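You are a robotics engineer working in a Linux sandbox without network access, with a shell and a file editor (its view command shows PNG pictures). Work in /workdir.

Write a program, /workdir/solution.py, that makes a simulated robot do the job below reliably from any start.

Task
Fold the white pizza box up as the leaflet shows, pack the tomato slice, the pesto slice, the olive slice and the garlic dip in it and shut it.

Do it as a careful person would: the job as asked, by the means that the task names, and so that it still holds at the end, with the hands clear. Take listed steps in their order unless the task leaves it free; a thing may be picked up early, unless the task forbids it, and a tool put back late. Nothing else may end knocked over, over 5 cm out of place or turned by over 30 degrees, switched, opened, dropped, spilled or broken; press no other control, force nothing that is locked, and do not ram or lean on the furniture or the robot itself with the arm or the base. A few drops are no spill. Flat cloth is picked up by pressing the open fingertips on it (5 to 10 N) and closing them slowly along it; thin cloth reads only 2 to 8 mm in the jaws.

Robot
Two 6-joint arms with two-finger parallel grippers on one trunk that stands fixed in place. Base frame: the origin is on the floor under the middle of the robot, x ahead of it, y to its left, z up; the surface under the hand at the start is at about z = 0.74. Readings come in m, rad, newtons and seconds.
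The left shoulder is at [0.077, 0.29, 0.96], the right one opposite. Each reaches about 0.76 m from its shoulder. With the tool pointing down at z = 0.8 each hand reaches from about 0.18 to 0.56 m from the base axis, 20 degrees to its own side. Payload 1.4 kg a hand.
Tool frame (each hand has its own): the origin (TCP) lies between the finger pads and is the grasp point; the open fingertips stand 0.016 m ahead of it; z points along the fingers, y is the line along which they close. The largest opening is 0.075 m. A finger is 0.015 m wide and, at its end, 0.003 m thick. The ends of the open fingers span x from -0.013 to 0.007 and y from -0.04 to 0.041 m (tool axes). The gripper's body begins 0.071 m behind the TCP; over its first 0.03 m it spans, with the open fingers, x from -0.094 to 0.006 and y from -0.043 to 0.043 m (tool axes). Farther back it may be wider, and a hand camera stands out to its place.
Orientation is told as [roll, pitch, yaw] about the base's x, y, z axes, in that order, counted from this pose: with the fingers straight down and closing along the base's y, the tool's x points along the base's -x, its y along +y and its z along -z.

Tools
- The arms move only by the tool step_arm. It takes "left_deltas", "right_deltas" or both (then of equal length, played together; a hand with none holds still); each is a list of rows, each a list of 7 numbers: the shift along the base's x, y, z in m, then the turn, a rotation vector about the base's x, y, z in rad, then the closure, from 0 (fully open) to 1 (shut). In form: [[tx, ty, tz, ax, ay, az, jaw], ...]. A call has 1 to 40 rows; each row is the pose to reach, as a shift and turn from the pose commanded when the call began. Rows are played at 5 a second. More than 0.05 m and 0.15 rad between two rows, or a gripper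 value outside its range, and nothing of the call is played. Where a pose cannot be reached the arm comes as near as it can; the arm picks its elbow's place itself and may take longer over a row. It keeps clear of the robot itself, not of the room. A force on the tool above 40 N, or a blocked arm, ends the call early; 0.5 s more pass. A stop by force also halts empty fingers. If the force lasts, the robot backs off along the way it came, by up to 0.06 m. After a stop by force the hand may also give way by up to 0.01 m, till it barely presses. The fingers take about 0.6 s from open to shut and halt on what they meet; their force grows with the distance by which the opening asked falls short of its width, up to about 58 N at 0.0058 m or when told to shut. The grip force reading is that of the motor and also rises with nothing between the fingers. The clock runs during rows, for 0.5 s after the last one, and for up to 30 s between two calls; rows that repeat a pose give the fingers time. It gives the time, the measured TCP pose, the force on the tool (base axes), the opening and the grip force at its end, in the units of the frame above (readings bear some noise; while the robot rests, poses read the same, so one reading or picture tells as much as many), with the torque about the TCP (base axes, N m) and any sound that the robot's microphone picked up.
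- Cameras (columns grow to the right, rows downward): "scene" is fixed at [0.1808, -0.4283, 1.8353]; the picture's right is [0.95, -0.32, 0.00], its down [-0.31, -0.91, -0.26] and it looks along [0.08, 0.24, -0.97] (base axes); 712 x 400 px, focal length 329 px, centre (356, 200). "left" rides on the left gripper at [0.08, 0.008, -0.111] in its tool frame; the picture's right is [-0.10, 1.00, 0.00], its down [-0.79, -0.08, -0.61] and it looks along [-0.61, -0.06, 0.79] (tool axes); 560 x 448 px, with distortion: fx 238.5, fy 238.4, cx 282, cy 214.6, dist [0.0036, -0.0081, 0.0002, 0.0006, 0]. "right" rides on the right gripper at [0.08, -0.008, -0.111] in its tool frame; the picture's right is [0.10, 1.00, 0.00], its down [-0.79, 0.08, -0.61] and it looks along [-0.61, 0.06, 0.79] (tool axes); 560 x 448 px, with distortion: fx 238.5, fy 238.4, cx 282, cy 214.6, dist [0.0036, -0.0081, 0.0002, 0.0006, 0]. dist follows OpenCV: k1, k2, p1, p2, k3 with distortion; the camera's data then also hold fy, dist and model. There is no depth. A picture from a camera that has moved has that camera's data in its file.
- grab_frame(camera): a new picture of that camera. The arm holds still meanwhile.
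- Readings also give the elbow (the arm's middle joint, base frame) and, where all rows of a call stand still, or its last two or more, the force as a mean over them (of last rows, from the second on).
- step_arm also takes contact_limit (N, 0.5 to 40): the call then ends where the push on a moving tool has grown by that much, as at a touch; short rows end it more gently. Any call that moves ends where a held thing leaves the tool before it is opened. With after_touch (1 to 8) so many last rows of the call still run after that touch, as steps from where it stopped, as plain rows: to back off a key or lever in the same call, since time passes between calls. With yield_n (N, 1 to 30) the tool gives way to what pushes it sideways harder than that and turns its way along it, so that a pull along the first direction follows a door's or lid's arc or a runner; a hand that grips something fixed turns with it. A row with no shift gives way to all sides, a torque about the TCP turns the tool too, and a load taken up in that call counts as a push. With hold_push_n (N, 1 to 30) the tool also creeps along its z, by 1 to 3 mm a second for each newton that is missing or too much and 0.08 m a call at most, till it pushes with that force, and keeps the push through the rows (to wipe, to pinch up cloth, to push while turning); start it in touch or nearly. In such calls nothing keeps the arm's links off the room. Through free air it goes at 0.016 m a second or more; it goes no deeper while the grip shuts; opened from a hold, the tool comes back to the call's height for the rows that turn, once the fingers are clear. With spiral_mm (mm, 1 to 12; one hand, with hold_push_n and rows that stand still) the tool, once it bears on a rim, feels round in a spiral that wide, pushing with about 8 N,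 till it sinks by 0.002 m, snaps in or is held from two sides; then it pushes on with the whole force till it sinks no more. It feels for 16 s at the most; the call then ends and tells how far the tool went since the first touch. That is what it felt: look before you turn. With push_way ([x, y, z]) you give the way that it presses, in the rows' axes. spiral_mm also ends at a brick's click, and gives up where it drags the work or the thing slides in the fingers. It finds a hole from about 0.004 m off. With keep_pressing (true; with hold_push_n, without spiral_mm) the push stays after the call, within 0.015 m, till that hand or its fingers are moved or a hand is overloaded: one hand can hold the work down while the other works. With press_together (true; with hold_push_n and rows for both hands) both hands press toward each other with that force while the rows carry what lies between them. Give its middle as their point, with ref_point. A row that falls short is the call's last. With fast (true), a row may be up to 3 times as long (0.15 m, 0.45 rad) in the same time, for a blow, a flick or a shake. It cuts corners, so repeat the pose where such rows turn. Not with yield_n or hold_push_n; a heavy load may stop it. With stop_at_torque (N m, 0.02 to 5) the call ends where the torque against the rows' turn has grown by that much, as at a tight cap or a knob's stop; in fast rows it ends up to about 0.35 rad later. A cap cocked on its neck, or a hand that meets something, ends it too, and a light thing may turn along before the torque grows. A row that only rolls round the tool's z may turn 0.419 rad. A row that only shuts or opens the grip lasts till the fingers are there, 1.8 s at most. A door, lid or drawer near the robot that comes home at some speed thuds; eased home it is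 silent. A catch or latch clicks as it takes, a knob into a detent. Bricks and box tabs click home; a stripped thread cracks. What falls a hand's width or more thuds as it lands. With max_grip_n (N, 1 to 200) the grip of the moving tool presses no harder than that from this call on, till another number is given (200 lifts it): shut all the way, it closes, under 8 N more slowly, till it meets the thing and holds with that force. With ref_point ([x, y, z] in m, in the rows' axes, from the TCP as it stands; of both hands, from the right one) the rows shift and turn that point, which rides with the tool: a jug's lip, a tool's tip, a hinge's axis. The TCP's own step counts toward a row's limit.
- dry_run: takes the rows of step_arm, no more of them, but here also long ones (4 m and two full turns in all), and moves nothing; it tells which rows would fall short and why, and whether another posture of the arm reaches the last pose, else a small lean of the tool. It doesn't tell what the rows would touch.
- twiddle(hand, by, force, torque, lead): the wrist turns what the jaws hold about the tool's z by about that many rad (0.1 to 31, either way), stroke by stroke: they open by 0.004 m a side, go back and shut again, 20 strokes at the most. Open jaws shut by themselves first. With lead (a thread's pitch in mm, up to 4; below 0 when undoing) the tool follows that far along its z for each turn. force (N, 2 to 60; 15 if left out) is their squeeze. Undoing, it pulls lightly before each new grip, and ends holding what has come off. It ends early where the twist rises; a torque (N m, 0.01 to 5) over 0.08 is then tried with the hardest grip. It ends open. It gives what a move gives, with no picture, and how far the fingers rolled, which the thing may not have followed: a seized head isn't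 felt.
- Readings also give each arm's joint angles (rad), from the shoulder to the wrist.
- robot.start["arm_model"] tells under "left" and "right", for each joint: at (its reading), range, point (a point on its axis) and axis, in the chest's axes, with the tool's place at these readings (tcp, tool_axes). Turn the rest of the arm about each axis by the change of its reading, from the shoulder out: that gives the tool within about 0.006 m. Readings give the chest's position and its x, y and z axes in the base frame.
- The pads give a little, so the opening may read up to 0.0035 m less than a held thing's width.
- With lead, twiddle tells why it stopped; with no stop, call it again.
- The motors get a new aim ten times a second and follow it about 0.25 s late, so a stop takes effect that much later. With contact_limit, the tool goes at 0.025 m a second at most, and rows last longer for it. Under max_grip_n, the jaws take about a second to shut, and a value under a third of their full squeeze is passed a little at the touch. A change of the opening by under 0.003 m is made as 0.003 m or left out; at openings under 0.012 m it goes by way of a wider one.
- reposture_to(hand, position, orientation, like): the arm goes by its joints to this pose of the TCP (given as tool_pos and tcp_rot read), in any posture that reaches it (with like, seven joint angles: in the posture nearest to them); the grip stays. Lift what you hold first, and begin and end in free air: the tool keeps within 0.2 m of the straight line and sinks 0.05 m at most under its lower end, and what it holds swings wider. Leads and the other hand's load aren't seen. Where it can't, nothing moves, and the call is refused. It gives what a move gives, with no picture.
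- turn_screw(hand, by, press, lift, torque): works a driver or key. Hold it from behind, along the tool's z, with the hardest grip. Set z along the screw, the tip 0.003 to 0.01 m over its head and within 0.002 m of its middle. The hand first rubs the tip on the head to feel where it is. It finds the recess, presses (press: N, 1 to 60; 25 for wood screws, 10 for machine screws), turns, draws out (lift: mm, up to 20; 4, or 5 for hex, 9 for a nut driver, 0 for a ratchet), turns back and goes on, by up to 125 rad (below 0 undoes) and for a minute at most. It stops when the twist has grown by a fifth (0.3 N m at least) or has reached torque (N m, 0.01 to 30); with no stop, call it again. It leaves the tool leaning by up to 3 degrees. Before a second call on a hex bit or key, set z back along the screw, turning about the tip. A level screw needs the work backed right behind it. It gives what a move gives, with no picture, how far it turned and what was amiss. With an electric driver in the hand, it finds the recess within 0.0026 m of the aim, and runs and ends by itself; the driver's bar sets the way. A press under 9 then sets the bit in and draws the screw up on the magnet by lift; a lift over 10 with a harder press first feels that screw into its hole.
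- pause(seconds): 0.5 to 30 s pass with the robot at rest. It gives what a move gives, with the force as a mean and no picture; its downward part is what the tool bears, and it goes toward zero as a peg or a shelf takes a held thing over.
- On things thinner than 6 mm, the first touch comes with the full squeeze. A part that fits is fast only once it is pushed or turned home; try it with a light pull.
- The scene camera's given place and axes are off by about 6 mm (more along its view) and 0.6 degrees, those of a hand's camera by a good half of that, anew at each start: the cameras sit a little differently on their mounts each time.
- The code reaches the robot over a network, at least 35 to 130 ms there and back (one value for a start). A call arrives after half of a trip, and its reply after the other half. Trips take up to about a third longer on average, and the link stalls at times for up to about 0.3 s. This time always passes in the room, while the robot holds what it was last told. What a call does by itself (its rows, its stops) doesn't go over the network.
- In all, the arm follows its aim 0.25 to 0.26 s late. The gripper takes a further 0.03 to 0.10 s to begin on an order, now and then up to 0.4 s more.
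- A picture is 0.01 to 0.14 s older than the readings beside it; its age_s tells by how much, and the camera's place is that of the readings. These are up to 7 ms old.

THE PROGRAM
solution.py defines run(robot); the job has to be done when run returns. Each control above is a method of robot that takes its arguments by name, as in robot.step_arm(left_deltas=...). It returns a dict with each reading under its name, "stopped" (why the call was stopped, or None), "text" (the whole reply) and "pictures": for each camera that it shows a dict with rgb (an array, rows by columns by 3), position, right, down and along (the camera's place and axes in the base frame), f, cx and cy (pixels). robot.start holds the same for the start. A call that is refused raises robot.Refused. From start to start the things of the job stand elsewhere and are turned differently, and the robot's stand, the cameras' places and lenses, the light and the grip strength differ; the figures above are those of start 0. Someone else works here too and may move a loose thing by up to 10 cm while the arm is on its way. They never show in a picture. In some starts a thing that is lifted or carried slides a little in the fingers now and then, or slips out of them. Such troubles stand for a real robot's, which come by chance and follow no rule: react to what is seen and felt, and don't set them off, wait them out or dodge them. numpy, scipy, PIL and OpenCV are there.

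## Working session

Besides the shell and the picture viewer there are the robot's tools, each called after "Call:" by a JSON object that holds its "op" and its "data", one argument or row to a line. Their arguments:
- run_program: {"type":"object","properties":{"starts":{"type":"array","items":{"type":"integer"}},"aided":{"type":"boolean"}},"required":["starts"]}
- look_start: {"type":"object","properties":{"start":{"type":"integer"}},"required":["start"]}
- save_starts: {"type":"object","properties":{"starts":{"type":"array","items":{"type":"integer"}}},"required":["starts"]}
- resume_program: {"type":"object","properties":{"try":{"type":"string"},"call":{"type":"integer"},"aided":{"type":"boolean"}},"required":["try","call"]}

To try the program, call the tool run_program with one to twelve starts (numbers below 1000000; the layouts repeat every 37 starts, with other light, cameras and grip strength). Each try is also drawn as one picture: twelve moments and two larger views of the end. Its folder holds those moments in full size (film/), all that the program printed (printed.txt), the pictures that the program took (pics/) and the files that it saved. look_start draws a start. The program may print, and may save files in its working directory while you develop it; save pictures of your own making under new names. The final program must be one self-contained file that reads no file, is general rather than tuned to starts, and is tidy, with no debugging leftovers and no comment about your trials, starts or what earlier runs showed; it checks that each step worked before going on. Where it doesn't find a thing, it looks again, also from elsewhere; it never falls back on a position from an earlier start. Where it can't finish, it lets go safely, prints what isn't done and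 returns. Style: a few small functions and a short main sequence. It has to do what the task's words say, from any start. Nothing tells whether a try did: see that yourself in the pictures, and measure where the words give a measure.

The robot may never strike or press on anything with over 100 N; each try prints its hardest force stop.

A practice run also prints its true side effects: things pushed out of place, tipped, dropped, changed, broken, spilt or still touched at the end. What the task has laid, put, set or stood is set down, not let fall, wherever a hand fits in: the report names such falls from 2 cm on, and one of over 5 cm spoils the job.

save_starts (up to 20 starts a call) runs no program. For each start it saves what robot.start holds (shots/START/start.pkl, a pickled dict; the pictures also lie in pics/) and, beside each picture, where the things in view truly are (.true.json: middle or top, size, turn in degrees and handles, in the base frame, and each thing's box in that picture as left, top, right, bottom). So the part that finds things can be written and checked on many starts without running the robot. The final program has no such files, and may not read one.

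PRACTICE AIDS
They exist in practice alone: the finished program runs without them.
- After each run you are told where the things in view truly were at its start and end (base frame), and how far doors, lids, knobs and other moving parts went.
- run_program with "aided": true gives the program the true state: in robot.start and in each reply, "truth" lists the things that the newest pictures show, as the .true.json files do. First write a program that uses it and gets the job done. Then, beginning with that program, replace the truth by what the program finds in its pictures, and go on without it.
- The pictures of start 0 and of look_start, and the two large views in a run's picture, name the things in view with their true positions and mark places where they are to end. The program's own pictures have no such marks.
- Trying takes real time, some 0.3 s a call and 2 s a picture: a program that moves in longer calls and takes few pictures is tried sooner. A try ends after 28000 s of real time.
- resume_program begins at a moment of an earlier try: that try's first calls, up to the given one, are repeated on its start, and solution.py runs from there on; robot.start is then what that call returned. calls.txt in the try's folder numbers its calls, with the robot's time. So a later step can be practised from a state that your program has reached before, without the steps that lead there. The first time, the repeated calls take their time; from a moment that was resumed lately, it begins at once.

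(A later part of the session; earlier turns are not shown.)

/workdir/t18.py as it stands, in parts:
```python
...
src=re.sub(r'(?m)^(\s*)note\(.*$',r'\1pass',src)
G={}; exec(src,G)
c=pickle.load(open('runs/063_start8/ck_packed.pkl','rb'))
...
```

```bash
cd /workdir; sed -i "s/^G={}; exec(src,G)/src=src.replace('12, 86)','12, 88)').replace(*os.environ.get('REP','a|a').split('|')); G={}; exec(src,G)/; 1s/^/import os\n/" t18.py; (timeout 550 python3 t18.py '(2,13,14)' 2 2>&1 | cut -c1-200 | tail -6) & REP='aim(2, -2.5, 0, 15)|aim(2, 0, 0, 15)' timeout 550 python3 t18.py '(2,13,14)' 2 2>&1 | grep apart | cut -c1-200 | tail -6; wait
```

```text
2 shut_lid 20s; 13 shut_lid 18s; 14 shut_lid 20s; 
fold_front_earnear apart 20 fold_ear<fold_front_ear:1128 box [379. -92.   3.] tip [-56.  64.  35.] q [-48.  32. 113.  12. -17.  37.]
shut_lid apart 32 travel<rest:842 box [391. -88.   5.] tip [-65. 425. 200.] q [  5.   2. 109.  71.   2.   7.]
fold_front_earnear apart 22 fold_ear<fold_front_ear:1126 box [379. -92.   3.] tip [-56.  64.  35.] q [-49.  32. 113.  13. -19.  36.]
shut_lid apart 32 travel<rest:842 box [391. -88.   5.] tip [-65. 425. 200.] q [  5.   2. 109.  71.   2.   7.]
```

Call:
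{"op": "run_program", "data": {
  "starts": [7,8,18,19,13,14,2,37,52,46,38,41],
  "aided": true
}}

```text
start 7: the program ran to its end; ended at 1574 s after 624 calls; force stops 2, the hardest at 40 N; side effects: none; picture: runs/074_start7/film.png
truly, at the start (base frame, m): white pizza box middle [0.476, -0.342, 0.741], turned 174.0 degrees; tomato slice middle [0.375, 0.003, 0.749], turned -10.0 degrees; pesto slice middle [0.335, 0.165, 0.749], turned 8.0 degrees; olive slice middle [0.501, -0.019, 0.749], turned -14.0 degrees; garlic dip middle [0.255, -0.034, 0.751], turned 45.0 degrees; white pizza box right front ear middle [0.371, -0.208, 0.741], turned to -0.0 degrees (shut 90.0, open 0.0); white pizza box right side middle [0.359, -0.33, 0.741], turned to 0.0 degrees (shut 90.0, open 0.0); white pizza box front wall middle [0.488, -0.219, 0.741], turned to -0.0 degrees (shut 90.0, open 0.0); white pizza box wall top middle [0.491, -0.19, 0.741], turned to -0.0 degrees (shut 90.0, open 0.0); white pizza box inner wall middle [0.494, -0.16, 0.741], turned to -0.0 degrees (shut 90.0, open 0.0); white pizza box right back ear middle [0.347, -0.452, 0.741], turned to 0.0 degrees (shut 90.0, open 0.0); white pizza box back wall middle [0.464, -0.465, 0.741], turned to -0.0 degrees (shut 90.0, open 0.0); white pizza box left front ear middle [0.606, -0.232, 0.741], turned to -0.0 degrees (shut 90.0, open 0.0); white pizza box left side middle [0.594, -0.354, 0.741], turned to 0.0 degrees (shut 90.0, open 0.0); white pizza box right lid wing middle [0.345, -0.575, 0.741], turned to 0.0 degrees (shut 90.0, open 0.0); white pizza box left back ear middle [0.581, -0.476, 0.741], turned to 0.0 degrees (shut 90.0, open 0.0)
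truly, at the end (base frame, m): white pizza box middle [0.381, -0.093, 0.741], turned -179.0 degrees; tomato slice middle [0.435, -0.119, 0.752], turned 3.0 degrees; white pizza box inside top [0.381, -0.095, 0.743], turned -179.0 degrees; pesto slice middle [0.326, -0.123, 0.752], turned 2.0 degrees; olive slice middle [0.381, -0.069, 0.752], turned 2.0 degrees; garlic dip middle [0.38, -0.161, 0.754], turned 29.0 degrees; white pizza box right back ear middle [0.32, -0.188, 0.768], turned to 89.9 degrees (shut 90.0, open 0.0); white pizza box back wall middle [0.383, -0.19, 0.768], turned to 90.4 degrees (shut 90.0, open 0.0); white pizza box left back ear middle [0.445, -0.185, 0.768], turned to 89.9 degrees (shut 90.0, open 0.0); white pizza box right lid wing middle [0.293, -0.097, 0.77], turned to 88.0 degrees (shut 90.0, open 0.0); white pizza box right side middle [0.289, -0.096, 0.768], turned to 89.5 degrees (shut 90.0, open 0.0); white pizza box lid middle [0.381, -0.098, 0.791], turned to 91.7 degrees (shut 90.0, open 0.0); white pizza box wall top middle [0.378, 0.0, 0.795], turned to 90.0 degrees (shut 90.0, open 0.0); white pizza box right front ear middle [0.316, -0.002, 0.768], turned to 89.6 degrees (shut 90.0, open 0.0); white pizza box front wall middle [0.378, 0.003, 0.768], turned to 89.5 degrees (shut 90.0, open 0.0); white pizza box inner wall middle [0.378, -0.004, 0.768], turned to 89.3 degrees (shut 90.0, open 0.0)
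truly, parts that move: white pizza box right front ear turns from 90 (shut) to 0 (open) degrees: -0 at the start, -27.8 to 147.1 on the way, 89.6 at the end; white pizza box right side turns from 90 (shut) to 0 (open) degrees: 0 at the start, 0 to 148.2 on the way, 89.5 at the end; white pizza box front wall turns from 90 (shut) to 0 (open) degrees: -0 at the start, -0.1 to 90.5 on the way, 89.5 at the end; white pizza box wall top turns from 90 (shut) to 0 (open) degrees: -0 at the start, -0.1 to 94.4 on the way, 90 at the end; white pizza box inner wall turns from 90 (shut) to 0 (open) degrees: -0 at the start, -0.2 to 111.1 on the way, 89.3 at the end; white pizza box right back ear turns from 90 (shut) to 0 (open) degrees: 0 at the start, -28.1 to 143.1 on the way, 89.9 at the end; white pizza box back wall turns from 90 (shut) to 0 (open) degrees: -0 at the start, -0.3 to 90.4 on the way, 90.4 at the end; white pizza box left front ear turns from 90 (shut) to 0 (open) degrees: -0 at the start, -11.7 to 151.2 on the way, 89.6 at the end
==============================================================================================================================================================================================================================================================================================================================================================================================================================================================================================================================================================================================================================================================================================================================================================================================================================================================================================================================================================================================================================================================================================================================================================================================================================================================================================================================================================================================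=====================================================================================================================================================================================================================================================================================================================================================================================================================================================================================================================================================================================================================================================================================================================================================================================================================================================================================================================================================================================================================================================================================================================================================================================================

start 8: the program ran to its end; ended at 1594 s after 591 calls; force stops 1, the hardest at 40 N; side effects: order slice3 broken; picture: runs/074_start8/film.png
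truly, at the start (base frame, m): white pizza box middle [0.399, -0.154, 0.741], turned -171.0 degrees; tomato slice middle [0.366, 0.359, 0.749], turned 42.0 degrees; white pizza box inside top [0.399, -0.156, 0.743], turned -171.0 degrees; pesto slice middle [0.314, 0.171, 0.749], turned 22.0 degrees; olive slice middle [0.558, 0.223, 0.749], turned 63.0 degrees; garlic dip middle [0.426, 0.245, 0.751], turned -50.0 degrees; white pizza box right front ear middle [0.263, -0.052, 0.741], turned to -0.0 degrees (shut 90.0, open 0.0); white pizza box front wall middle [0.38, -0.032, 0.741], turned to -0.0 degrees (shut 90.0, open 0.0); white pizza box wall top middle [0.375, -0.003, 0.741], turned to -0.0 degrees (shut 90.0, open 0.0); white pizza box right side middle [0.282, -0.173, 0.741], turned to 0.0 degrees (shut 90.0, open 0.0); white pizza box inner wall middle [0.371, 0.026, 0.741], turned to -0.0 degrees (shut 90.0, open 0.0); white pizza box left front ear middle [0.497, -0.015, 0.741], turned to -0.0 degrees (shut 90.0, open 0.0); white pizza box left side middle [0.516, -0.136, 0.741], turned to 0.0 degrees (shut 90.0, open 0.0); white pizza box right back ear middle [0.302, -0.294, 0.741], turned to 0.0 degrees (shut 90.0, open 0.0); white pizza box back wall middle [0.418, -0.276, 0.741], turned to -0.0 degrees (shut 90.0, open 0.0); white pizza box left back ear middle [0.535, -0.257, 0.741], turned to 0.0 degrees (shut 90.0, open 0.0)
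truly, at the end (base frame, m): white pizza box middle [0.382, -0.095, 0.741], turned -178.0 degrees; tomato slice middle [0.43, -0.122, 0.752], turned 3.0 degrees; white pizza box inside top [0.382, -0.097, 0.743], turned -178.0 degrees; pesto slice middle [0.329, -0.123, 0.752], turned 2.0 degrees; olive slice middle [0.38, -0.077, 0.751], turned 3.0 degrees; garlic dip middle [0.383, -0.165, 0.754], turned -77.0 degrees; white pizza box right back ear middle [0.322, -0.19, 0.768], turned to 90.8 degrees (shut 90.0, open 0.0); white pizza box back wall middle [0.384, -0.192, 0.768], turned to 90.2 degrees (shut 90.0, open 0.0); white pizza box left back ear middle [0.447, -0.186, 0.768], turned to 90.8 degrees (shut 90.0, open 0.0); white pizza box right lid wing middle [0.295, -0.1, 0.77], turned to 90.8 degrees (shut 90.0, open 0.0); white pizza box right side middle [0.29, -0.098, 0.768], turned to 89.5 degrees (shut 90.0, open 0.0); white pizza box lid middle [0.382, -0.1, 0.791], turned to 91.8 degrees (shut 90.0, open 0.0); white pizza box wall top middle [0.379, -0.002, 0.795], turned to 86.8 degrees (shut 90.0, open 0.0); white pizza box right front ear middle [0.317, -0.004, 0.768], turned to 89.6 degrees (shut 90.0, open 0.0); white pizza box front wall middle [0.379, 0.001, 0.768], turned to 89.5 degrees (shut 90.0, open 0.0); white pizza box inner wall middle [0.379, -0.006, 0.769], turned to 92.4 degrees (shut 90.0, open 0.0)
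truly, parts that move: white pizza box right front ear turns from 90 (shut) to 0 (open) degrees: -0 at the start, -11.5 to 140.6 on the way, 89.6 at the end; white pizza box front wall turns from 90 (shut) to 0 (open) degrees: -0 at the start, -0.1 to 90.6 on the way, 89.5 at the end; white pizza box wall top turns from 90 (shut) to 0 (open) degrees: -0 at the start, -0 to 89 on the way, 86.8 at the end; white pizza box right side turns from 90 (shut) to 0 (open) degrees: 0 at the start, 0 to 141.6 on the way, 89.5 at the end; white pizza box inner wall turns from 90 (shut) to 0 (open) degrees: -0 at the start, -0 to 123.7 on the way, 92.4 at the end; white pizza box left front ear turns from 90 (shut) to 0 (open) degrees: -0 at the start, -9.4 to 150.9 on the way, 89.6 at the end; white pizza box left side turns from 90 (shut) to 0 (open) degrees: 0 at the start, 0 to 140.6 on the way, 89.5 at the end; white pizza box right back ear turns from 90 (shut) to 0 (open) degrees: 0 at the start, -11.7 to 146.5 on the way, 90.8 at the end
======================================================================================================================================================================================================================================================================================================================================================================================================================================================================================================================================================================================================================================================================================================================================================================================================================================================================================================================================================================================================================================================================================================================================================================================================================================================================================================================================================================================================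=============================================================================================================================================================================================================================================================================================================================================================================================================================================================================================================================================================================================================================================================================================================================================================================================================================================================================================================================================================================================================================================================================================================================================================================================

start 18: the program ran to its end; ended at 1613 s after 666 calls; force stops 2, the hardest at 40 N; side effects: order slice2 broken; picture: runs/074_start18/film.png
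truly, at the start (base frame, m): white pizza box middle [0.377, -0.317, 0.741], turned -161.0 degrees; tomato slice middle [0.291, 0.06, 0.749], turned -95.0 degrees; white pizza box inside top [0.377, -0.318, 0.743], turned -161.0 degrees; pesto slice middle [0.245, 0.135, 0.749], turned -89.0 degrees; olive slice middle [0.355, 0.252, 0.749], turned -110.0 degrees; garlic dip middle [0.491, -0.005, 0.751], turned -28.0 degrees; white pizza box front wall middle [0.337, -0.2, 0.741], turned to -0.0 degrees (shut 90.0, open 0.0); white pizza box wall top middle [0.328, -0.171, 0.741], turned to -0.0 degrees (shut 90.0, open 0.0); white pizza box right front ear middle [0.226, -0.238, 0.741], turned to -0.0 degrees (shut 90.0, open 0.0); white pizza box inner wall middle [0.319, -0.144, 0.741], turned to -0.0 degrees (shut 90.0, open 0.0); white pizza box right side middle [0.264, -0.354, 0.741], turned to 0.0 degrees (shut 90.0, open 0.0); white pizza box left front ear middle [0.449, -0.163, 0.741], turned to -0.0 degrees (shut 90.0, open 0.0); white pizza box left side middle [0.489, -0.279, 0.741], turned to 0.0 degrees (shut 90.0, open 0.0); white pizza box back wall middle [0.416, -0.434, 0.741], turned to -0.0 degrees (shut 90.0, open 0.0); white pizza box right back ear middle [0.304, -0.47, 0.741], turned to 0.0 degrees (shut 90.0, open 0.0); white pizza box left back ear middle [0.527, -0.395, 0.741], turned to 0.0 degrees (shut 90.0, open 0.0)
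truly, at the end (base frame, m): white pizza box middle [0.382, -0.092, 0.741], turned -179.0 degrees; tomato slice middle [0.434, -0.116, 0.752], turned -178.0 degrees; white pizza box inside top [0.382, -0.094, 0.743], turned -179.0 degrees; pesto slice middle [0.325, -0.116, 0.752], turned -178.0 degrees; olive slice middle [0.382, -0.067, 0.752], turned -178.0 degrees; garlic dip middle [0.384, -0.161, 0.754], turned -75.0 degrees; white pizza box right back ear middle [0.321, -0.186, 0.768], turned to 90.0 degrees (shut 90.0, open 0.0); white pizza box back wall middle [0.383, -0.188, 0.768], turned to 90.3 degrees (shut 90.0, open 0.0); white pizza box left back ear middle [0.446, -0.184, 0.768], turned to 90.0 degrees (shut 90.0, open 0.0); white pizza box right lid wing middle [0.295, -0.095, 0.77], turned to 90.4 degrees (shut 90.0, open 0.0); white pizza box lid middle [0.382, -0.097, 0.791], turned to 91.7 degrees (shut 90.0, open 0.0); white pizza box right side middle [0.29, -0.094, 0.768], turned to 89.5 degrees (shut 90.0, open 0.0); white pizza box wall top middle [0.38, 0.002, 0.795], turned to 88.3 degrees (shut 90.0, open 0.0); white pizza box right front ear middle [0.317, 0.0, 0.768], turned to 89.6 degrees (shut 90.0, open 0.0); white pizza box front wall middle [0.38, 0.005, 0.768], turned to 89.5 degrees (shut 90.0, open 0.0); white pizza box inner wall middle [0.38, -0.002, 0.769], turned to 91.0 degrees (shut 90.0, open 0.0)
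truly, parts that move: white pizza box front wall turns from 90 (shut) to 0 (open) degrees: -0 at the start, -0.2 to 90.5 on the way, 89.5 at the end; white pizza box wall top turns from 90 (shut) to 0 (open) degrees: -0 at the start, -0.1 to 90.1 on the way, 88.3 at the end; white pizza box right front ear turns from 90 (shut) to 0 (open) degrees: -0 at the start, -10.2 to 146.9 on the way, 89.6 at the end; white pizza box inner wall turns from 90 (shut) to 0 (open) degrees: -0 at the start, -0.1 to 122 on the way, 91 at the end; white pizza box right side turns from 90 (shut) to 0 (open) degrees: 0 at the start, 0 to 141 on the way, 89.5 at the end; white pizza box left front ear turns from 90 (shut) to 0 (open) degrees: -0 at the start, -11 to 150 on the way, 89.6 at the end; white pizza box left side turns from 90 (shut) to 0 (open) degrees: 0 at the start, 0 to 141.4 on the way, 89.5 at the end; white pizza box back wall turns from 90 (shut) to 0 (open) degrees: -0 at the start, -0.4 to 90.3 on the way, 90.3 at the end
===============================================================================================================================================================================================================================================================================================================================================================================================================================================================================================================================================================================================================================================================================================================================================================================================================================================================================================================================================================================================================================================================================================================================================================================================================================================================================================================================================================================================================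====================================================================================================================================================================================================================================================================================================================================================================================================================================================================================================================================================================================================================================================================================================================================================================================================================================================================================================================================================================================================================================================================================================================================================================================

start 19: the program ran to its end; ended at 1401 s after 558 calls; force stops 0; side effects: order slice3 broken; picture: runs/074_start19/film.png
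truly, at the start (base frame, m): white pizza box middle [0.459, -0.08, 0.741], turned 156.0 degrees; tomato slice middle [0.55, 0.249, 0.749], turned 10.0 degrees; white pizza box inside top [0.458, -0.081, 0.743], turned 156.0 degrees; pesto slice middle [0.442, 0.277, 0.749], turned 25.0 degrees; olive slice middle [0.696, 0.218, 0.749], turned -58.0 degrees; garlic dip middle [0.402, 0.161, 0.751], turned 90.0 degrees; white pizza box right side middle [0.351, -0.031, 0.741], turned to 0.0 degrees (shut 90.0, open 0.0); white pizza box right back ear middle [0.301, -0.143, 0.741], turned to 0.0 degrees (shut 90.0, open 0.0); white pizza box back wall middle [0.409, -0.192, 0.741], turned to -0.0 degrees (shut 90.0, open 0.0); white pizza box right front ear middle [0.402, 0.081, 0.741], turned to -0.0 degrees (shut 90.0, open 0.0); white pizza box right lid wing middle [0.26, -0.259, 0.741], turned to 0.0 degrees (shut 90.0, open 0.0); white pizza box front wall middle [0.51, 0.033, 0.741], turned to -0.0 degrees (shut 90.0, open 0.0); white pizza box lid middle [0.36, -0.3, 0.741], turned to 0.0 degrees (shut 90.0, open 0.0); white pizza box wall top middle [0.522, 0.06, 0.741], turned to -0.0 degrees (shut 90.0, open 0.0); white pizza box left side middle [0.567, -0.128, 0.741], turned to 0.0 degrees (shut 90.0, open 0.0); white pizza box left back ear middle [0.517, -0.24, 0.741], turned to 0.0 degrees (shut 90.0, open 0.0)
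truly, at the end (base frame, m): white pizza box middle [0.381, -0.096, 0.741], turned -177.0 degrees; tomato slice middle [0.436, -0.122, 0.752], turned 4.0 degrees; white pizza box inside top [0.381, -0.098, 0.743], turned -177.0 degrees; pesto slice middle [0.33, -0.124, 0.752], turned 4.0 degrees; olive slice middle [0.382, -0.082, 0.752], turned -177.0 degrees; garlic dip middle [0.383, -0.166, 0.754], turned 47.0 degrees; white pizza box right back ear middle [0.323, -0.192, 0.768], turned to 89.5 degrees (shut 90.0, open 0.0); white pizza box back wall middle [0.385, -0.194, 0.768], turned to 87.6 degrees (shut 90.0, open 0.0); white pizza box left back ear middle [0.447, -0.187, 0.768], turned to 89.5 degrees (shut 90.0, open 0.0); white pizza box right lid wing middle [0.293, -0.103, 0.775], turned to 88.2 degrees (shut 90.0, open 0.0); white pizza box lid middle [0.381, -0.103, 0.795], turned to 91.8 degrees (shut 90.0, open 0.0); white pizza box right side middle [0.289, -0.1, 0.768], turned to 89.6 degrees (shut 90.0, open 0.0); white pizza box wall top middle [0.377, -0.003, 0.795], turned to 79.0 degrees (shut 90.0, open 0.0); white pizza box right front ear middle [0.314, -0.005, 0.768], turned to 89.6 degrees (shut 90.0, open 0.0); white pizza box front wall middle [0.376, 0.001, 0.768], turned to 89.6 degrees (shut 90.0, open 0.0); white pizza box inner wall middle [0.377, -0.006, 0.77], turned to 100.1 degrees (shut 90.0, open 0.0)
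truly, parts that move: white pizza box right side turns from 90 (shut) to 0 (open) degrees: 0 at the start, 0 to 142.8 on the way, 89.6 at the end; white pizza box right back ear turns from 90 (shut) to 0 (open) degrees: 0 at the start, -14.3 to 146.6 on the way, 89.5 at the end; white pizza box back wall turns from 90 (shut) to 0 (open) degrees: -0 at the start, -0.2 to 87.6 on the way, 87.6 at the end; white pizza box right front ear turns from 90 (shut) to 0 (open) degrees: -0 at the start, -14.1 to 147.2 on the way, 89.6 at the end; white pizza box right lid wing turns from 90 (shut) to 0 (open) degrees: 0 at the start, 0 to 148.5 on the way, 88.2 at the end; white pizza box front wall turns from 90 (shut) to 0 (open) degrees: -0 at the start, -0.2 to 90.5 on the way, 89.6 at the end; white pizza box lid turns from 90 (shut) to 0 (open) degrees: 0 at the start, -1.7 to 91.8 on the way, 91.8 at the end; white pizza box wall top turns from 90 (shut) to 0 (open) degrees: -0 at the start, -0.1 to 80.9 on the way, 79 at the end
============================================================================================================================================================================================================================================================================================================================================================================================================================================================================================================================================================================================================================================================================================================================================================================================================================================================================================================================================================================================================================================================================================================================================================================================================================================================================================================================================================================================================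=======================================================================================================================================================================================================================================================================================================================================================================================================================================================================================================================================================================================================================================================================================================================================================================================================================================================================================================================================================================================================================================================================================================================================================================================

start 13: the program ran to its end; ended at 1715 s after 683 calls; force stops 3, the hardest at 40 N; side effects: none; picture: runs/074_start13/film.png
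truly, at the start (base frame, m): white pizza box middle [0.474, -0.077, 0.741], turned 159.0 degrees; tomato slice middle [0.337, 0.147, 0.749], turned -81.0 degrees; white pizza box inside top [0.473, -0.079, 0.743], turned 159.0 degrees; pesto slice middle [0.378, 0.3, 0.749], turned -5.0 degrees; olive slice middle [0.679, 0.194, 0.749], turned 92.0 degrees; garlic dip middle [0.564, 0.331, 0.751], turned 96.0 degrees; white pizza box right side middle [0.364, -0.034, 0.741], turned to 0.0 degrees (shut 90.0, open 0.0); white pizza box right back ear middle [0.319, -0.148, 0.741], turned to 0.0 degrees (shut 90.0, open 0.0); white pizza box right front ear middle [0.408, 0.08, 0.741], turned to -0.0 degrees (shut 90.0, open 0.0); white pizza box back wall middle [0.429, -0.192, 0.741], turned to -0.0 degrees (shut 90.0, open 0.0); white pizza box right lid wing middle [0.284, -0.266, 0.741], turned to 0.0 degrees (shut 90.0, open 0.0); white pizza box front wall middle [0.519, 0.038, 0.741], turned to -0.0 degrees (shut 90.0, open 0.0); white pizza box inner wall middle [0.54, 0.093, 0.741], turned to -0.0 degrees (shut 90.0, open 0.0); white pizza box wall top middle [0.529, 0.066, 0.741], turned to -0.0 degrees (shut 90.0, open 0.0); white pizza box lid middle [0.386, -0.302, 0.741], turned to 0.0 degrees (shut 90.0, open 0.0); white pizza box left side middle [0.584, -0.12, 0.741], turned to 0.0 degrees (shut 90.0, open 0.0)
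truly, at the end (base frame, m): white pizza box middle [0.402, -0.091, 0.741], turned -178.0 degrees; tomato slice middle [0.455, -0.113, 0.752], turned -178.0 degrees; white pizza box inside top [0.402, -0.092, 0.743], turned -178.0 degrees; pesto slice middle [0.351, -0.114, 0.752], turned 1.0 degrees; olive slice middle [0.4, -0.067, 0.752], turned 2.0 degrees; garlic dip middle [0.403, -0.16, 0.754], turned 65.0 degrees; white pizza box right back ear middle [0.343, -0.186, 0.768], turned to 89.6 degrees (shut 90.0, open 0.0); white pizza box back wall middle [0.405, -0.187, 0.768], turned to 89.8 degrees (shut 90.0, open 0.0); white pizza box left back ear middle [0.467, -0.182, 0.768], turned to 89.6 degrees (shut 90.0, open 0.0); white pizza box right lid wing middle [0.316, -0.096, 0.77], turned to 91.8 degrees (shut 90.0, open 0.0); white pizza box right side middle [0.31, -0.094, 0.768], turned to 89.5 degrees (shut 90.0, open 0.0); white pizza box lid middle [0.402, -0.096, 0.791], turned to 92.2 degrees (shut 90.0, open 0.0); white pizza box wall top middle [0.399, 0.003, 0.795], turned to 88.9 degrees (shut 90.0, open 0.0); white pizza box right front ear middle [0.336, 0.0, 0.768], turned to 89.6 degrees (shut 90.0, open 0.0); white pizza box front wall middle [0.398, 0.006, 0.768], turned to 89.5 degrees (shut 90.0, open 0.0); white pizza box inner wall middle [0.399, -0.001, 0.769], turned to 90.3 degrees (shut 90.0, open 0.0)
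truly, parts that move: white pizza box right side turns from 90 (shut) to 0 (open) degrees: 0 at the start, 0 to 141.2 on the way, 89.5 at the end; white pizza box right back ear turns from 90 (shut) to 0 (open) degrees: 0 at the start, -10.8 to 149 on the way, 89.6 at the end; white pizza box right front ear turns from 90 (shut) to 0 (open) degrees: -0 at the start, -10.6 to 145.9 on the way, 89.6 at the end; white pizza box back wall turns from 90 (shut) to 0 (open) degrees: -0 at the start, -0.3 to 89.8 on the way, 89.8 at the end; white pizza box right lid wing turns from 90 (shut) to 0 (open) degrees: 0 at the start, 0 to 153.8 on the way, 91.8 at the end; white pizza box front wall turns from 90 (shut) to 0 (open) degrees: -0 at the start, -0.1 to 90.1 on the way, 89.5 at the end; white pizza box inner wall turns from 90 (shut) to 0 (open) degrees: -0 at the start, -0.2 to 110.9 on the way, 90.3 at the end; white pizza box wall top turns from 90 (shut) to 0 (open) degrees: -0 at the start, -0.1 to 96.7 on the way, 88.9 at the end
===================================================================================================================================================================================================================================================================================================================================================================================================================================================================================================================================================================================================================================================================================================================================================================================================================================================================================================================================================================================================================================================================================================================================================================================================================================================================================================================================================================================================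================================================================================================================================================================================================================================================================================================================================================================================================================================================================================================================================================================================================================================================================================================================================================================================================================================================================================================================================================================================================================================================================================================================================================================================================

start 14: the program ran to its end; ended at 1941 s after 750 calls; force stops 0; side effects: order slice3 broken; picture: runs/074_start14/film.png
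truly, at the start (base frame, m): white pizza box middle [0.434, -0.385, 0.741], turned 175.0 degrees; tomato slice middle [0.358, 0.06, 0.749], turned -32.0 degrees; white pizza box inside top [0.433, -0.386, 0.743], turned 175.0 degrees; pesto slice middle [0.589, -0.084, 0.749], turned -131.0 degrees; olive slice middle [0.629, 0.153, 0.749], turned -18.0 degrees; garlic dip middle [0.379, -0.059, 0.751], turned 125.0 degrees; white pizza box right front ear middle [0.328, -0.252, 0.741], turned to -0.0 degrees (shut 90.0, open 0.0); white pizza box front wall middle [0.445, -0.262, 0.741], turned to -0.0 degrees (shut 90.0, open 0.0); white pizza box right side middle [0.316, -0.374, 0.741], turned to 0.0 degrees (shut 90.0, open 0.0); white pizza box wall top middle [0.448, -0.232, 0.741], turned to -0.0 degrees (shut 90.0, open 0.0); white pizza box inner wall middle [0.451, -0.203, 0.741], turned to -0.0 degrees (shut 90.0, open 0.0); white pizza box left front ear middle [0.563, -0.274, 0.741], turned to -0.0 degrees (shut 90.0, open 0.0); white pizza box right back ear middle [0.304, -0.496, 0.741], turned to 0.0 degrees (shut 90.0, open 0.0); white pizza box left side middle [0.551, -0.396, 0.741], turned to 0.0 degrees (shut 90.0, open 0.0); white pizza box back wall middle [0.422, -0.507, 0.741], turned to -0.0 degrees (shut 90.0, open 0.0); white pizza box left back ear middle [0.539, -0.518, 0.741], turned to 0.0 degrees (shut 90.0, open 0.0)
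truly, at the end (base frame, m): white pizza box middle [0.381, -0.103, 0.741], turned -179.0 degrees; tomato slice middle [0.435, -0.131, 0.752], turned 2.0 degrees; white pizza box inside top [0.381, -0.105, 0.743], turned -179.0 degrees; pesto slice middle [0.328, -0.128, 0.752], turned -178.0 degrees; olive slice middle [0.382, -0.085, 0.752], turned 2.0 degrees; garlic dip middle [0.384, -0.169, 0.754], turned 79.0 degrees; white pizza box right back ear middle [0.321, -0.197, 0.768], turned to 91.0 degrees (shut 90.0, open 0.0); white pizza box back wall middle [0.383, -0.201, 0.768], turned to 87.7 degrees (shut 90.0, open 0.0); white pizza box left back ear middle [0.445, -0.195, 0.768], turned to 89.5 degrees (shut 90.0, open 0.0); white pizza box right lid wing middle [0.294, -0.108, 0.775], turned to 89.2 degrees (shut 90.0, open 0.0); white pizza box lid middle [0.381, -0.11, 0.796], turned to 91.3 degrees (shut 90.0, open 0.0); white pizza box right side middle [0.289, -0.105, 0.768], turned to 89.6 degrees (shut 90.0, open 0.0); white pizza box wall top middle [0.379, -0.01, 0.795], turned to 84.3 degrees (shut 90.0, open 0.0); white pizza box right front ear middle [0.317, -0.011, 0.768], turned to 89.6 degrees (shut 90.0, open 0.0); white pizza box front wall middle [0.379, -0.006, 0.768], turned to 89.5 degrees (shut 90.0, open 0.0); white pizza box inner wall middle [0.379, -0.013, 0.769], turned to 94.9 degrees (shut 90.0, open 0.0)
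truly, parts that move: white pizza box right front ear turns from 90 (shut) to 0 (open) degrees: -0 at the start, -35.2 to 143.1 on the way, 89.6 at the end; white pizza box front wall turns from 90 (shut) to 0 (open) degrees: -0 at the start, -0.1 to 90.6 on the way, 89.5 at the end; white pizza box right side turns from 90 (shut) to 0 (open) degrees: 0 at the start, 0 to 150.2 on the way, 89.6 at the end; white pizza box wall top turns from 90 (shut) to 0 (open) degrees: -0 at the start, -0 to 86.6 on the way, 84.3 at the end; white pizza box inner wall turns from 90 (shut) to 0 (open) degrees: -0 at the start, -0 to 124.1 on the way, 94.9 at the end; white pizza box left front ear turns from 90 (shut) to 0 (open) degrees: -0 at the start, -11.4 to 146.1 on the way, 89.6 at the end; white pizza box right back ear turns from 90 (shut) to 0 (open) degrees: 0 at the start, -35.7 to 155.8 on the way, 91 at the end; white pizza box left side turns from 90 (shut) to 0 (open) degrees: 0 at the start, 0 to 141.6 on the way, 89.6 at the end
=====================================================================================================================================================================================================================================================================================================================================================================================================================================================================================================================================================================================================================================================================================================================================================================================================================================================================================================================================================================================================================================================================================================================================================================================================================================================================================================================================================================================================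==============================================================================================================================================================================================================================================================================================================================================================================================================================================================================================================================================================================================================================================================================================================================================================================================================================================================================================================================================================================================================================================================================================================================================================================================

start 2: the program ran to its end; ended at 1841 s after 721 calls; force stops 4, the hardest at 40 N; side effects: none; picture: runs/074_start2/film.png
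truly, at the start (base frame, m): white pizza box middle [0.484, -0.202, 0.741], turned -170.0 degrees; tomato slice middle [0.285, 0.128, 0.749], turned -71.0 degrees; white pizza box inside top [0.484, -0.203, 0.743], turned -170.0 degrees; pesto slice middle [0.27, 0.331, 0.749], turned -4.0 degrees; olive slice middle [0.465, 0.114, 0.749], turned -107.0 degrees; garlic dip middle [0.409, 0.288, 0.751], turned -3.0 degrees; white pizza box right front ear middle [0.347, -0.101, 0.741], turned to -0.0 degrees (shut 90.0, open 0.0); white pizza box right side middle [0.368, -0.222, 0.741], turned to 0.0 degrees (shut 90.0, open 0.0); white pizza box front wall middle [0.464, -0.08, 0.741], turned to -0.0 degrees (shut 90.0, open 0.0); white pizza box wall top middle [0.459, -0.051, 0.741], turned to -0.0 degrees (shut 90.0, open 0.0); white pizza box inner wall middle [0.454, -0.022, 0.741], turned to -0.0 degrees (shut 90.0, open 0.0); white pizza box right back ear middle [0.388, -0.342, 0.741], turned to 0.0 degrees (shut 90.0, open 0.0); white pizza box left front ear middle [0.58, -0.061, 0.741], turned to -0.0 degrees (shut 90.0, open 0.0); white pizza box back wall middle [0.505, -0.323, 0.741], turned to -0.0 degrees (shut 90.0, open 0.0); white pizza box left side middle [0.601, -0.182, 0.741], turned to 0.0 degrees (shut 90.0, open 0.0); white pizza box left back ear middle [0.621, -0.303, 0.741], turned to 0.0 degrees (shut 90.0, open 0.0)
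truly, at the end (base frame, m): white pizza box middle [0.401, -0.088, 0.741], turned -178.0 degrees; tomato slice middle [0.457, -0.112, 0.752], turned -179.0 degrees; white pizza box inside top [0.401, -0.09, 0.743], turned -178.0 degrees; pesto slice middle [0.348, -0.115, 0.752], turned 2.0 degrees; olive slice middle [0.399, -0.066, 0.752], turned -178.0 degrees; garlic dip middle [0.4, -0.157, 0.754], turned -49.0 degrees; white pizza box right back ear middle [0.341, -0.183, 0.768], turned to 89.6 degrees (shut 90.0, open 0.0); white pizza box back wall middle [0.403, -0.185, 0.768], turned to 89.2 degrees (shut 90.0, open 0.0); white pizza box left back ear middle [0.465, -0.18, 0.768], turned to 89.6 degrees (shut 90.0, open 0.0); white pizza box right lid wing middle [0.313, -0.093, 0.771], turned to 88.0 degrees (shut 90.0, open 0.0); white pizza box lid middle [0.401, -0.094, 0.792], turned to 92.1 degrees (shut 90.0, open 0.0); white pizza box right side middle [0.309, -0.09, 0.768], turned to 89.6 degrees (shut 90.0, open 0.0); white pizza box wall top middle [0.398, 0.006, 0.795], turned to 78.4 degrees (shut 90.0, open 0.0); white pizza box right front ear middle [0.336, 0.004, 0.768], turned to 89.6 degrees (shut 90.0, open 0.0); white pizza box front wall middle [0.398, 0.009, 0.768], turned to 89.6 degrees (shut 90.0, open 0.0); white pizza box inner wall middle [0.398, 0.002, 0.77], turned to 100.6 degrees (shut 90.0, open 0.0)
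truly, parts that move: white pizza box right front ear turns from 90 (shut) to 0 (open) degrees: -0 at the start, -25.2 to 145.7 on the way, 89.6 at the end; white pizza box right side turns from 90 (shut) to 0 (open) degrees: 0 at the start, 0 to 147 on the way, 89.6 at the end; white pizza box front wall turns from 90 (shut) to 0 (open) degrees: -0 at the start, -0.1 to 90.5 on the way, 89.6 at the end; white pizza box wall top turns from 90 (shut) to 0 (open) degrees: -0 at the start, -0.1 to 80.6 on the way, 78.4 at the end; white pizza box inner wall turns from 90 (shut) to 0 (open) degrees: -0 at the start, -0.1 to 125.6 on the way, 100.6 at the end; white pizza box right back ear turns from 90 (shut) to 0 (open) degrees: 0 at the start, -25.5 to 143.2 on the way, 89.6 at the end; white pizza box left front ear turns from 90 (shut) to 0 (open) degrees: -0 at the start, -28.3 to 150.3 on the way, 89.6 at the end; white pizza box back wall turns from 90 (shut) to 0 (open) degrees: -0 at the start, -0.5 to 89.2 on the way, 89.2 at the end
=============================================================================================================================================================================================================================================================================================================================================================================================================================================================================================================================================================================================================================================================================================================================================================================================================================================================================================================================================================================================================================================================================================================================================================================================================================================================================================================================================================================================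======================================================================================================================================================================================================================================================================================================================================================================================================================================================================================================================================================================================================================================================================================================================================================================================================================================================================================================================================================================================================================================================================================================================================================================================================

start 37: the program ran to its end; ended at 1456 s after 547 calls; force stops 2, the hardest at 40 N; side effects: none; picture: runs/074_start37/film.png
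truly, at the start (base frame, m): white pizza box middle [0.356, -0.254, 0.741], turned 155.0 degrees; tomato slice middle [0.229, 0.033, 0.749], turned -2.0 degrees; white pizza box inside top [0.355, -0.255, 0.743], turned 155.0 degrees; pesto slice middle [0.22, 0.25, 0.749], turned 89.0 degrees; olive slice middle [0.483, 0.071, 0.749], turned -144.0 degrees; garlic dip middle [0.345, 0.232, 0.751], turned -24.0 degrees; white pizza box right side middle [0.249, -0.205, 0.741], turned to 0.0 degrees (shut 90.0, open 0.0); white pizza box front wall middle [0.407, -0.142, 0.741], turned to -0.0 degrees (shut 90.0, open 0.0); white pizza box right front ear middle [0.3, -0.093, 0.741], turned to -0.0 degrees (shut 90.0, open 0.0); white pizza box wall top middle [0.42, -0.115, 0.741], turned to -0.0 degrees (shut 90.0, open 0.0); white pizza box back wall middle [0.304, -0.366, 0.741], turned to -0.0 degrees (shut 90.0, open 0.0); white pizza box inner wall middle [0.432, -0.088, 0.741], turned to -0.0 degrees (shut 90.0, open 0.0); white pizza box left side middle [0.463, -0.303, 0.741], turned to 0.0 degrees (shut 90.0, open 0.0); white pizza box right back ear middle [0.197, -0.316, 0.741], turned to 0.0 degrees (shut 90.0, open 0.0); white pizza box left front ear middle [0.514, -0.192, 0.741], turned to -0.0 degrees (shut 90.0, open 0.0); white pizza box left back ear middle [0.412, -0.415, 0.741], turned to 0.0 degrees (shut 90.0, open 0.0)
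truly, at the end (base frame, m): white pizza box middle [0.386, -0.091, 0.741], turned -178.0 degrees; tomato slice middle [0.439, -0.119, 0.752], turned 2.0 degrees; white pizza box inside top [0.386, -0.093, 0.743], turned -178.0 degrees; pesto slice middle [0.333, -0.116, 0.752], turned 2.0 degrees; olive slice middle [0.386, -0.067, 0.752], turned -177.0 degrees; garlic dip middle [0.389, -0.16, 0.754], turned -51.0 degrees; white pizza box right back ear middle [0.327, -0.185, 0.768], turned to 93.5 degrees (shut 90.0, open 0.0); white pizza box back wall middle [0.39, -0.188, 0.768], turned to 90.6 degrees (shut 90.0, open 0.0); white pizza box left back ear middle [0.452, -0.18, 0.768], turned to 93.6 degrees (shut 90.0, open 0.0); white pizza box right lid wing middle [0.299, -0.096, 0.77], turned to 88.1 degrees (shut 90.0, open 0.0); white pizza box right side middle [0.295, -0.094, 0.768], turned to 89.6 degrees (shut 90.0, open 0.0); white pizza box lid middle [0.386, -0.096, 0.791], turned to 91.5 degrees (shut 90.0, open 0.0); white pizza box wall top middle [0.383, 0.002, 0.795], turned to 79.1 degrees (shut 90.0, open 0.0); white pizza box right front ear middle [0.321, 0.0, 0.768], turned to 89.6 degrees (shut 90.0, open 0.0); white pizza box front wall middle [0.383, 0.005, 0.768], turned to 89.6 degrees (shut 90.0, open 0.0); white pizza box inner wall middle [0.383, -0.002, 0.77], turned to 100.0 degrees (shut 90.0, open 0.0)
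truly, parts that move: white pizza box right side turns from 90 (shut) to 0 (open) degrees: 0 at the start, 0 to 140.3 on the way, 89.6 at the end; white pizza box front wall turns from 90 (shut) to 0 (open) degrees: -0 at the start, -0.1 to 90.6 on the way, 89.6 at the end; white pizza box right front ear turns from 90 (shut) to 0 (open) degrees: -0 at the start, -8.8 to 144.5 on the way, 89.6 at the end; white pizza box wall top turns from 90 (shut) to 0 (open) degrees: -0 at the start, -0.1 to 81.4 on the way, 79.1 at the end; white pizza box back wall turns from 90 (shut) to 0 (open) degrees: -0 at the start, -0.9 to 90.6 on the way, 90.6 at the end; white pizza box inner wall turns from 90 (shut) to 0 (open) degrees: -0 at the start, -0.1 to 123.1 on the way, 100 at the end; white pizza box left side turns from 90 (shut) to 0 (open) degrees: 0 at the start, 0 to 141.4 on the way, 89.6 at the end; white pizza box right back ear turns from 90 (shut) to 0 (open) degrees: 0 at the start, -9 to 146.1 on the way, 93.5 at the end
===========================================================================================================================================================================================================================================================================================================================================================================================================================================================================================================================================================================================================================================================================================================================================================================================================================================================================================================================================================================================================================================================================================================================================================================================================================================================================================================================================================================================================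========================================================================================================================================================================================================================================================================================================================================================================================================================================================================================================================================================================================================================================================================================================================================================================================================================================================================================================================================================================================================================================================================================================================================================================================

start 52: the program ran to its end; ended at 1523 s after 580 calls; force stops 0; side effects: none; picture: runs/074_start52/film.png
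truly, at the start (base frame, m): white pizza box middle [0.393, -0.274, 0.741], turned -162.0 degrees; tomato slice middle [0.282, 0.219, 0.749], turned -92.0 degrees; white pizza box inside top [0.394, -0.276, 0.743], turned -162.0 degrees; pesto slice middle [0.266, 0.038, 0.749], turned -163.0 degrees; olive slice middle [0.47, 0.021, 0.749], turned -68.0 degrees; garlic dip middle [0.397, 0.125, 0.751], turned 91.0 degrees; white pizza box right side middle [0.28, -0.31, 0.741], turned to 0.0 degrees (shut 90.0, open 0.0); white pizza box right front ear middle [0.244, -0.193, 0.741], turned to 0.0 degrees (shut 90.0, open 0.0); white pizza box front wall middle [0.356, -0.157, 0.741], turned to 0.0 degrees (shut 90.0, open 0.0); white pizza box wall top middle [0.347, -0.128, 0.742], turned to -0.0 degrees (shut 90.0, open 0.0); white pizza box inner wall middle [0.338, -0.1, 0.742], turned to 0.0 degrees (shut 90.0, open 0.0); white pizza box right back ear middle [0.318, -0.427, 0.741], turned to 0.0 degrees (shut 90.0, open 0.0); white pizza box back wall middle [0.43, -0.392, 0.741], turned to 0.0 degrees (shut 90.0, open 0.0); white pizza box left side middle [0.506, -0.239, 0.741], turned to 0.0 degrees (shut 90.0, open 0.0); white pizza box left front ear middle [0.469, -0.122, 0.742], turned to -0.0 degrees (shut 90.0, open 0.0); white pizza box left back ear middle [0.543, -0.355, 0.741], turned to 0.0 degrees (shut 90.0, open 0.0)
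truly, at the end (base frame, m): white pizza box middle [0.401, -0.094, 0.741], turned -179.0 degrees; tomato slice middle [0.456, -0.115, 0.752], turned -179.0 degrees; white pizza box inside top [0.401, -0.096, 0.743], turned -179.0 degrees; pesto slice middle [0.348, -0.12, 0.752], turned -178.0 degrees; olive slice middle [0.402, -0.072, 0.752], turned -179.0 degrees; garlic dip middle [0.403, -0.161, 0.754], turned 45.0 degrees; white pizza box right back ear middle [0.34, -0.187, 0.768], turned to 93.5 degrees (shut 90.0, open 0.0); white pizza box back wall middle [0.403, -0.191, 0.768], turned to 90.5 degrees (shut 90.0, open 0.0); white pizza box left back ear middle [0.465, -0.185, 0.768], turned to 93.5 degrees (shut 90.0, open 0.0); white pizza box right lid wing middle [0.313, -0.098, 0.77], turned to 88.1 degrees (shut 90.0, open 0.0); white pizza box right side middle [0.309, -0.096, 0.768], turned to 89.6 degrees (shut 90.0, open 0.0); white pizza box lid middle [0.401, -0.099, 0.791], turned to 91.5 degrees (shut 90.0, open 0.0); white pizza box wall top middle [0.399, -0.001, 0.795], turned to 77.5 degrees (shut 90.0, open 0.0); white pizza box right front ear middle [0.337, -0.002, 0.768], turned to 89.6 degrees (shut 90.0, open 0.0); white pizza box front wall middle [0.399, 0.002, 0.768], turned to 89.6 degrees (shut 90.0, open 0.0); white pizza box inner wall middle [0.399, -0.005, 0.77], turned to 101.6 degrees (shut 90.0, open 0.0)
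truly, parts that move: white pizza box right side turns from 90 (shut) to 0 (open) degrees: 0 at the start, 0 to 143.9 on the way, 89.6 at the end; white pizza box right front ear turns from 90 (shut) to 0 (open) degrees: 0 at the start, -21 to 147.5 on the way, 89.6 at the end; white pizza box front wall turns from 90 (shut) to 0 (open) degrees: 0 at the start, -0.1 to 90.6 on the way, 89.6 at the end; white pizza box wall top turns from 90 (shut) to 0 (open) degrees: -0 at the start, -0.1 to 80.1 on the way, 77.5 at the end; white pizza box inner wall turns from 90 (shut) to 0 (open) degrees: 0 at the start, -0.1 to 129.3 on the way, 101.6 at the end; white pizza box right back ear turns from 90 (shut) to 0 (open) degrees: 0 at the start, -21 to 147.9 on the way, 93.5 at the end; white pizza box back wall turns from 90 (shut) to 0 (open) degrees: 0 at the start, -0.4 to 90.5 on the way, 90.5 at the end; white pizza box left side turns from 90 (shut) to 0 (open) degrees: 0 at the start, 0 to 144.4 on the way, 89.6 at the end
=============================================================================================================================================================================================================================================================================================================================================================================================================================================================================================================================================================================================================================================================================================================================================================================================================================================================================================================================================================================================================================================================================================================================================================================================================================================================================================================================================================================================================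======================================================================================================================================================================================================================================================================================================================================================================================================================================================================================================================================================================================================================================================================================================================================================================================================================================================================================================================================================================================================================================================================================================================================================================================

start 46: the program ran to its end; ended at 1638 s after 619 calls; force stops 1, the hardest at 40 N; side effects: order slice2 was dropped, not set down; pesto slice was let fall 5 cm into its place; picture: runs/074_start46/film.png
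truly, at the start (base frame, m): white pizza box middle [0.445, -0.194, 0.741], turned 156.0 degrees; tomato slice middle [0.347, 0.036, 0.749], turned 90.0 degrees; white pizza box inside top [0.444, -0.196, 0.743], turned 156.0 degrees; pesto slice middle [0.417, 0.245, 0.749], turned 101.0 degrees; olive slice middle [0.659, 0.149, 0.749], turned -147.0 degrees; garlic dip middle [0.519, 0.081, 0.751], turned -103.0 degrees; white pizza box right side middle [0.337, -0.147, 0.741], turned to 0.0 degrees (shut 90.0, open 0.0); white pizza box right front ear middle [0.386, -0.035, 0.741], turned to -0.0 degrees (shut 90.0, open 0.0); white pizza box right back ear middle [0.288, -0.259, 0.741], turned to 0.0 degrees (shut 90.0, open 0.0); white pizza box front wall middle [0.495, -0.081, 0.741], turned to -0.0 degrees (shut 90.0, open 0.0); white pizza box back wall middle [0.395, -0.307, 0.741], turned to -0.0 degrees (shut 90.0, open 0.0); white pizza box wall top middle [0.507, -0.054, 0.741], turned to -0.0 degrees (shut 90.0, open 0.0); white pizza box inner wall middle [0.518, -0.027, 0.741], turned to 0.0 degrees (shut 90.0, open 0.0); white pizza box right lid wing middle [0.248, -0.375, 0.741], turned to 0.0 degrees (shut 90.0, open 0.0); white pizza box left side middle [0.553, -0.242, 0.741], turned to 0.0 degrees (shut 90.0, open 0.0); white pizza box left front ear middle [0.602, -0.13, 0.741], turned to -0.0 degrees (shut 90.0, open 0.0)
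truly, at the end (base frame, m): white pizza box middle [0.373, -0.093, 0.741], turned -180.0 degrees; tomato slice middle [0.428, -0.121, 0.752], turned 1.0 degrees; white pizza box inside top [0.373, -0.094, 0.743], turned -180.0 degrees; pesto slice middle [0.322, -0.123, 0.751], turned -2.0 degrees; olive slice middle [0.374, -0.076, 0.752], turned -179.0 degrees; garlic dip middle [0.378, -0.162, 0.754], turned -154.0 degrees; white pizza box right back ear middle [0.311, -0.186, 0.768], turned to 89.5 degrees (shut 90.0, open 0.0); white pizza box back wall middle [0.373, -0.19, 0.768], turned to 87.5 degrees (shut 90.0, open 0.0); white pizza box left back ear middle [0.436, -0.186, 0.768], turned to 89.5 degrees (shut 90.0, open 0.0); white pizza box lid middle [0.373, -0.1, 0.796], turned to 91.4 degrees (shut 90.0, open 0.0); white pizza box right lid wing middle [0.285, -0.096, 0.775], turned to 88.6 degrees (shut 90.0, open 0.0); white pizza box right side middle [0.281, -0.093, 0.768], turned to 89.5 degrees (shut 90.0, open 0.0); white pizza box wall top middle [0.373, 0.001, 0.795], turned to 89.7 degrees (shut 90.0, open 0.0); white pizza box right front ear middle [0.31, 0.001, 0.768], turned to 89.6 degrees (shut 90.0, open 0.0); white pizza box front wall middle [0.373, 0.004, 0.768], turned to 89.5 degrees (shut 90.0, open 0.0); white pizza box inner wall middle [0.373, -0.003, 0.768], turned to 89.5 degrees (shut 90.0, open 0.0)
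truly, parts that move: white pizza box right side turns from 90 (shut) to 0 (open) degrees: 0 at the start, 0 to 147.4 on the way, 89.5 at the end; white pizza box right front ear turns from 90 (shut) to 0 (open) degrees: -0 at the start, -26.4 to 148.8 on the way, 89.6 at the end; white pizza box right back ear turns from 90 (shut) to 0 (open) degrees: 0 at the start, -26.8 to 145.4 on the way, 89.5 at the end; white pizza box front wall turns from 90 (shut) to 0 (open) degrees: -0 at the start, -0.1 to 90.5 on the way, 89.5 at the end; white pizza box back wall turns from 90 (shut) to 0 (open) degrees: -0 at the start, -0.3 to 87.5 on the way, 87.5 at the end; white pizza box wall top turns from 90 (shut) to 0 (open) degrees: -0 at the start, -0.1 to 96.5 on the way, 89.7 at the end; white pizza box inner wall turns from 90 (shut) to 0 (open) degrees: 0 at the start, -0.1 to 110.9 on the way, 89.5 at the end; white pizza box right lid wing turns from 90 (shut) to 0 (open) degrees: 0 at the start, 0 to 150.8 on the way, 88.6 at the end
==================================================================================================================================================================================================================================================================================================================================================================================================================================================================================================================================================================================================================================================================================================================================================================================================================================================================================================================================================================================================================================================================================================================================================================================================================================================================================================================================================================================================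=================================================================================================================================================================================================================================================================================================================================================================================================================================================================================================================================================================================================================================================================================================================================================================================================================================================================================================================================================================================================================================================================================================================================================================================================

start 38: the program ran to its end; ended at 1570 s after 595 calls; force stops 1, the hardest at 40 N; side effects: none; picture: runs/074_start38/film.png
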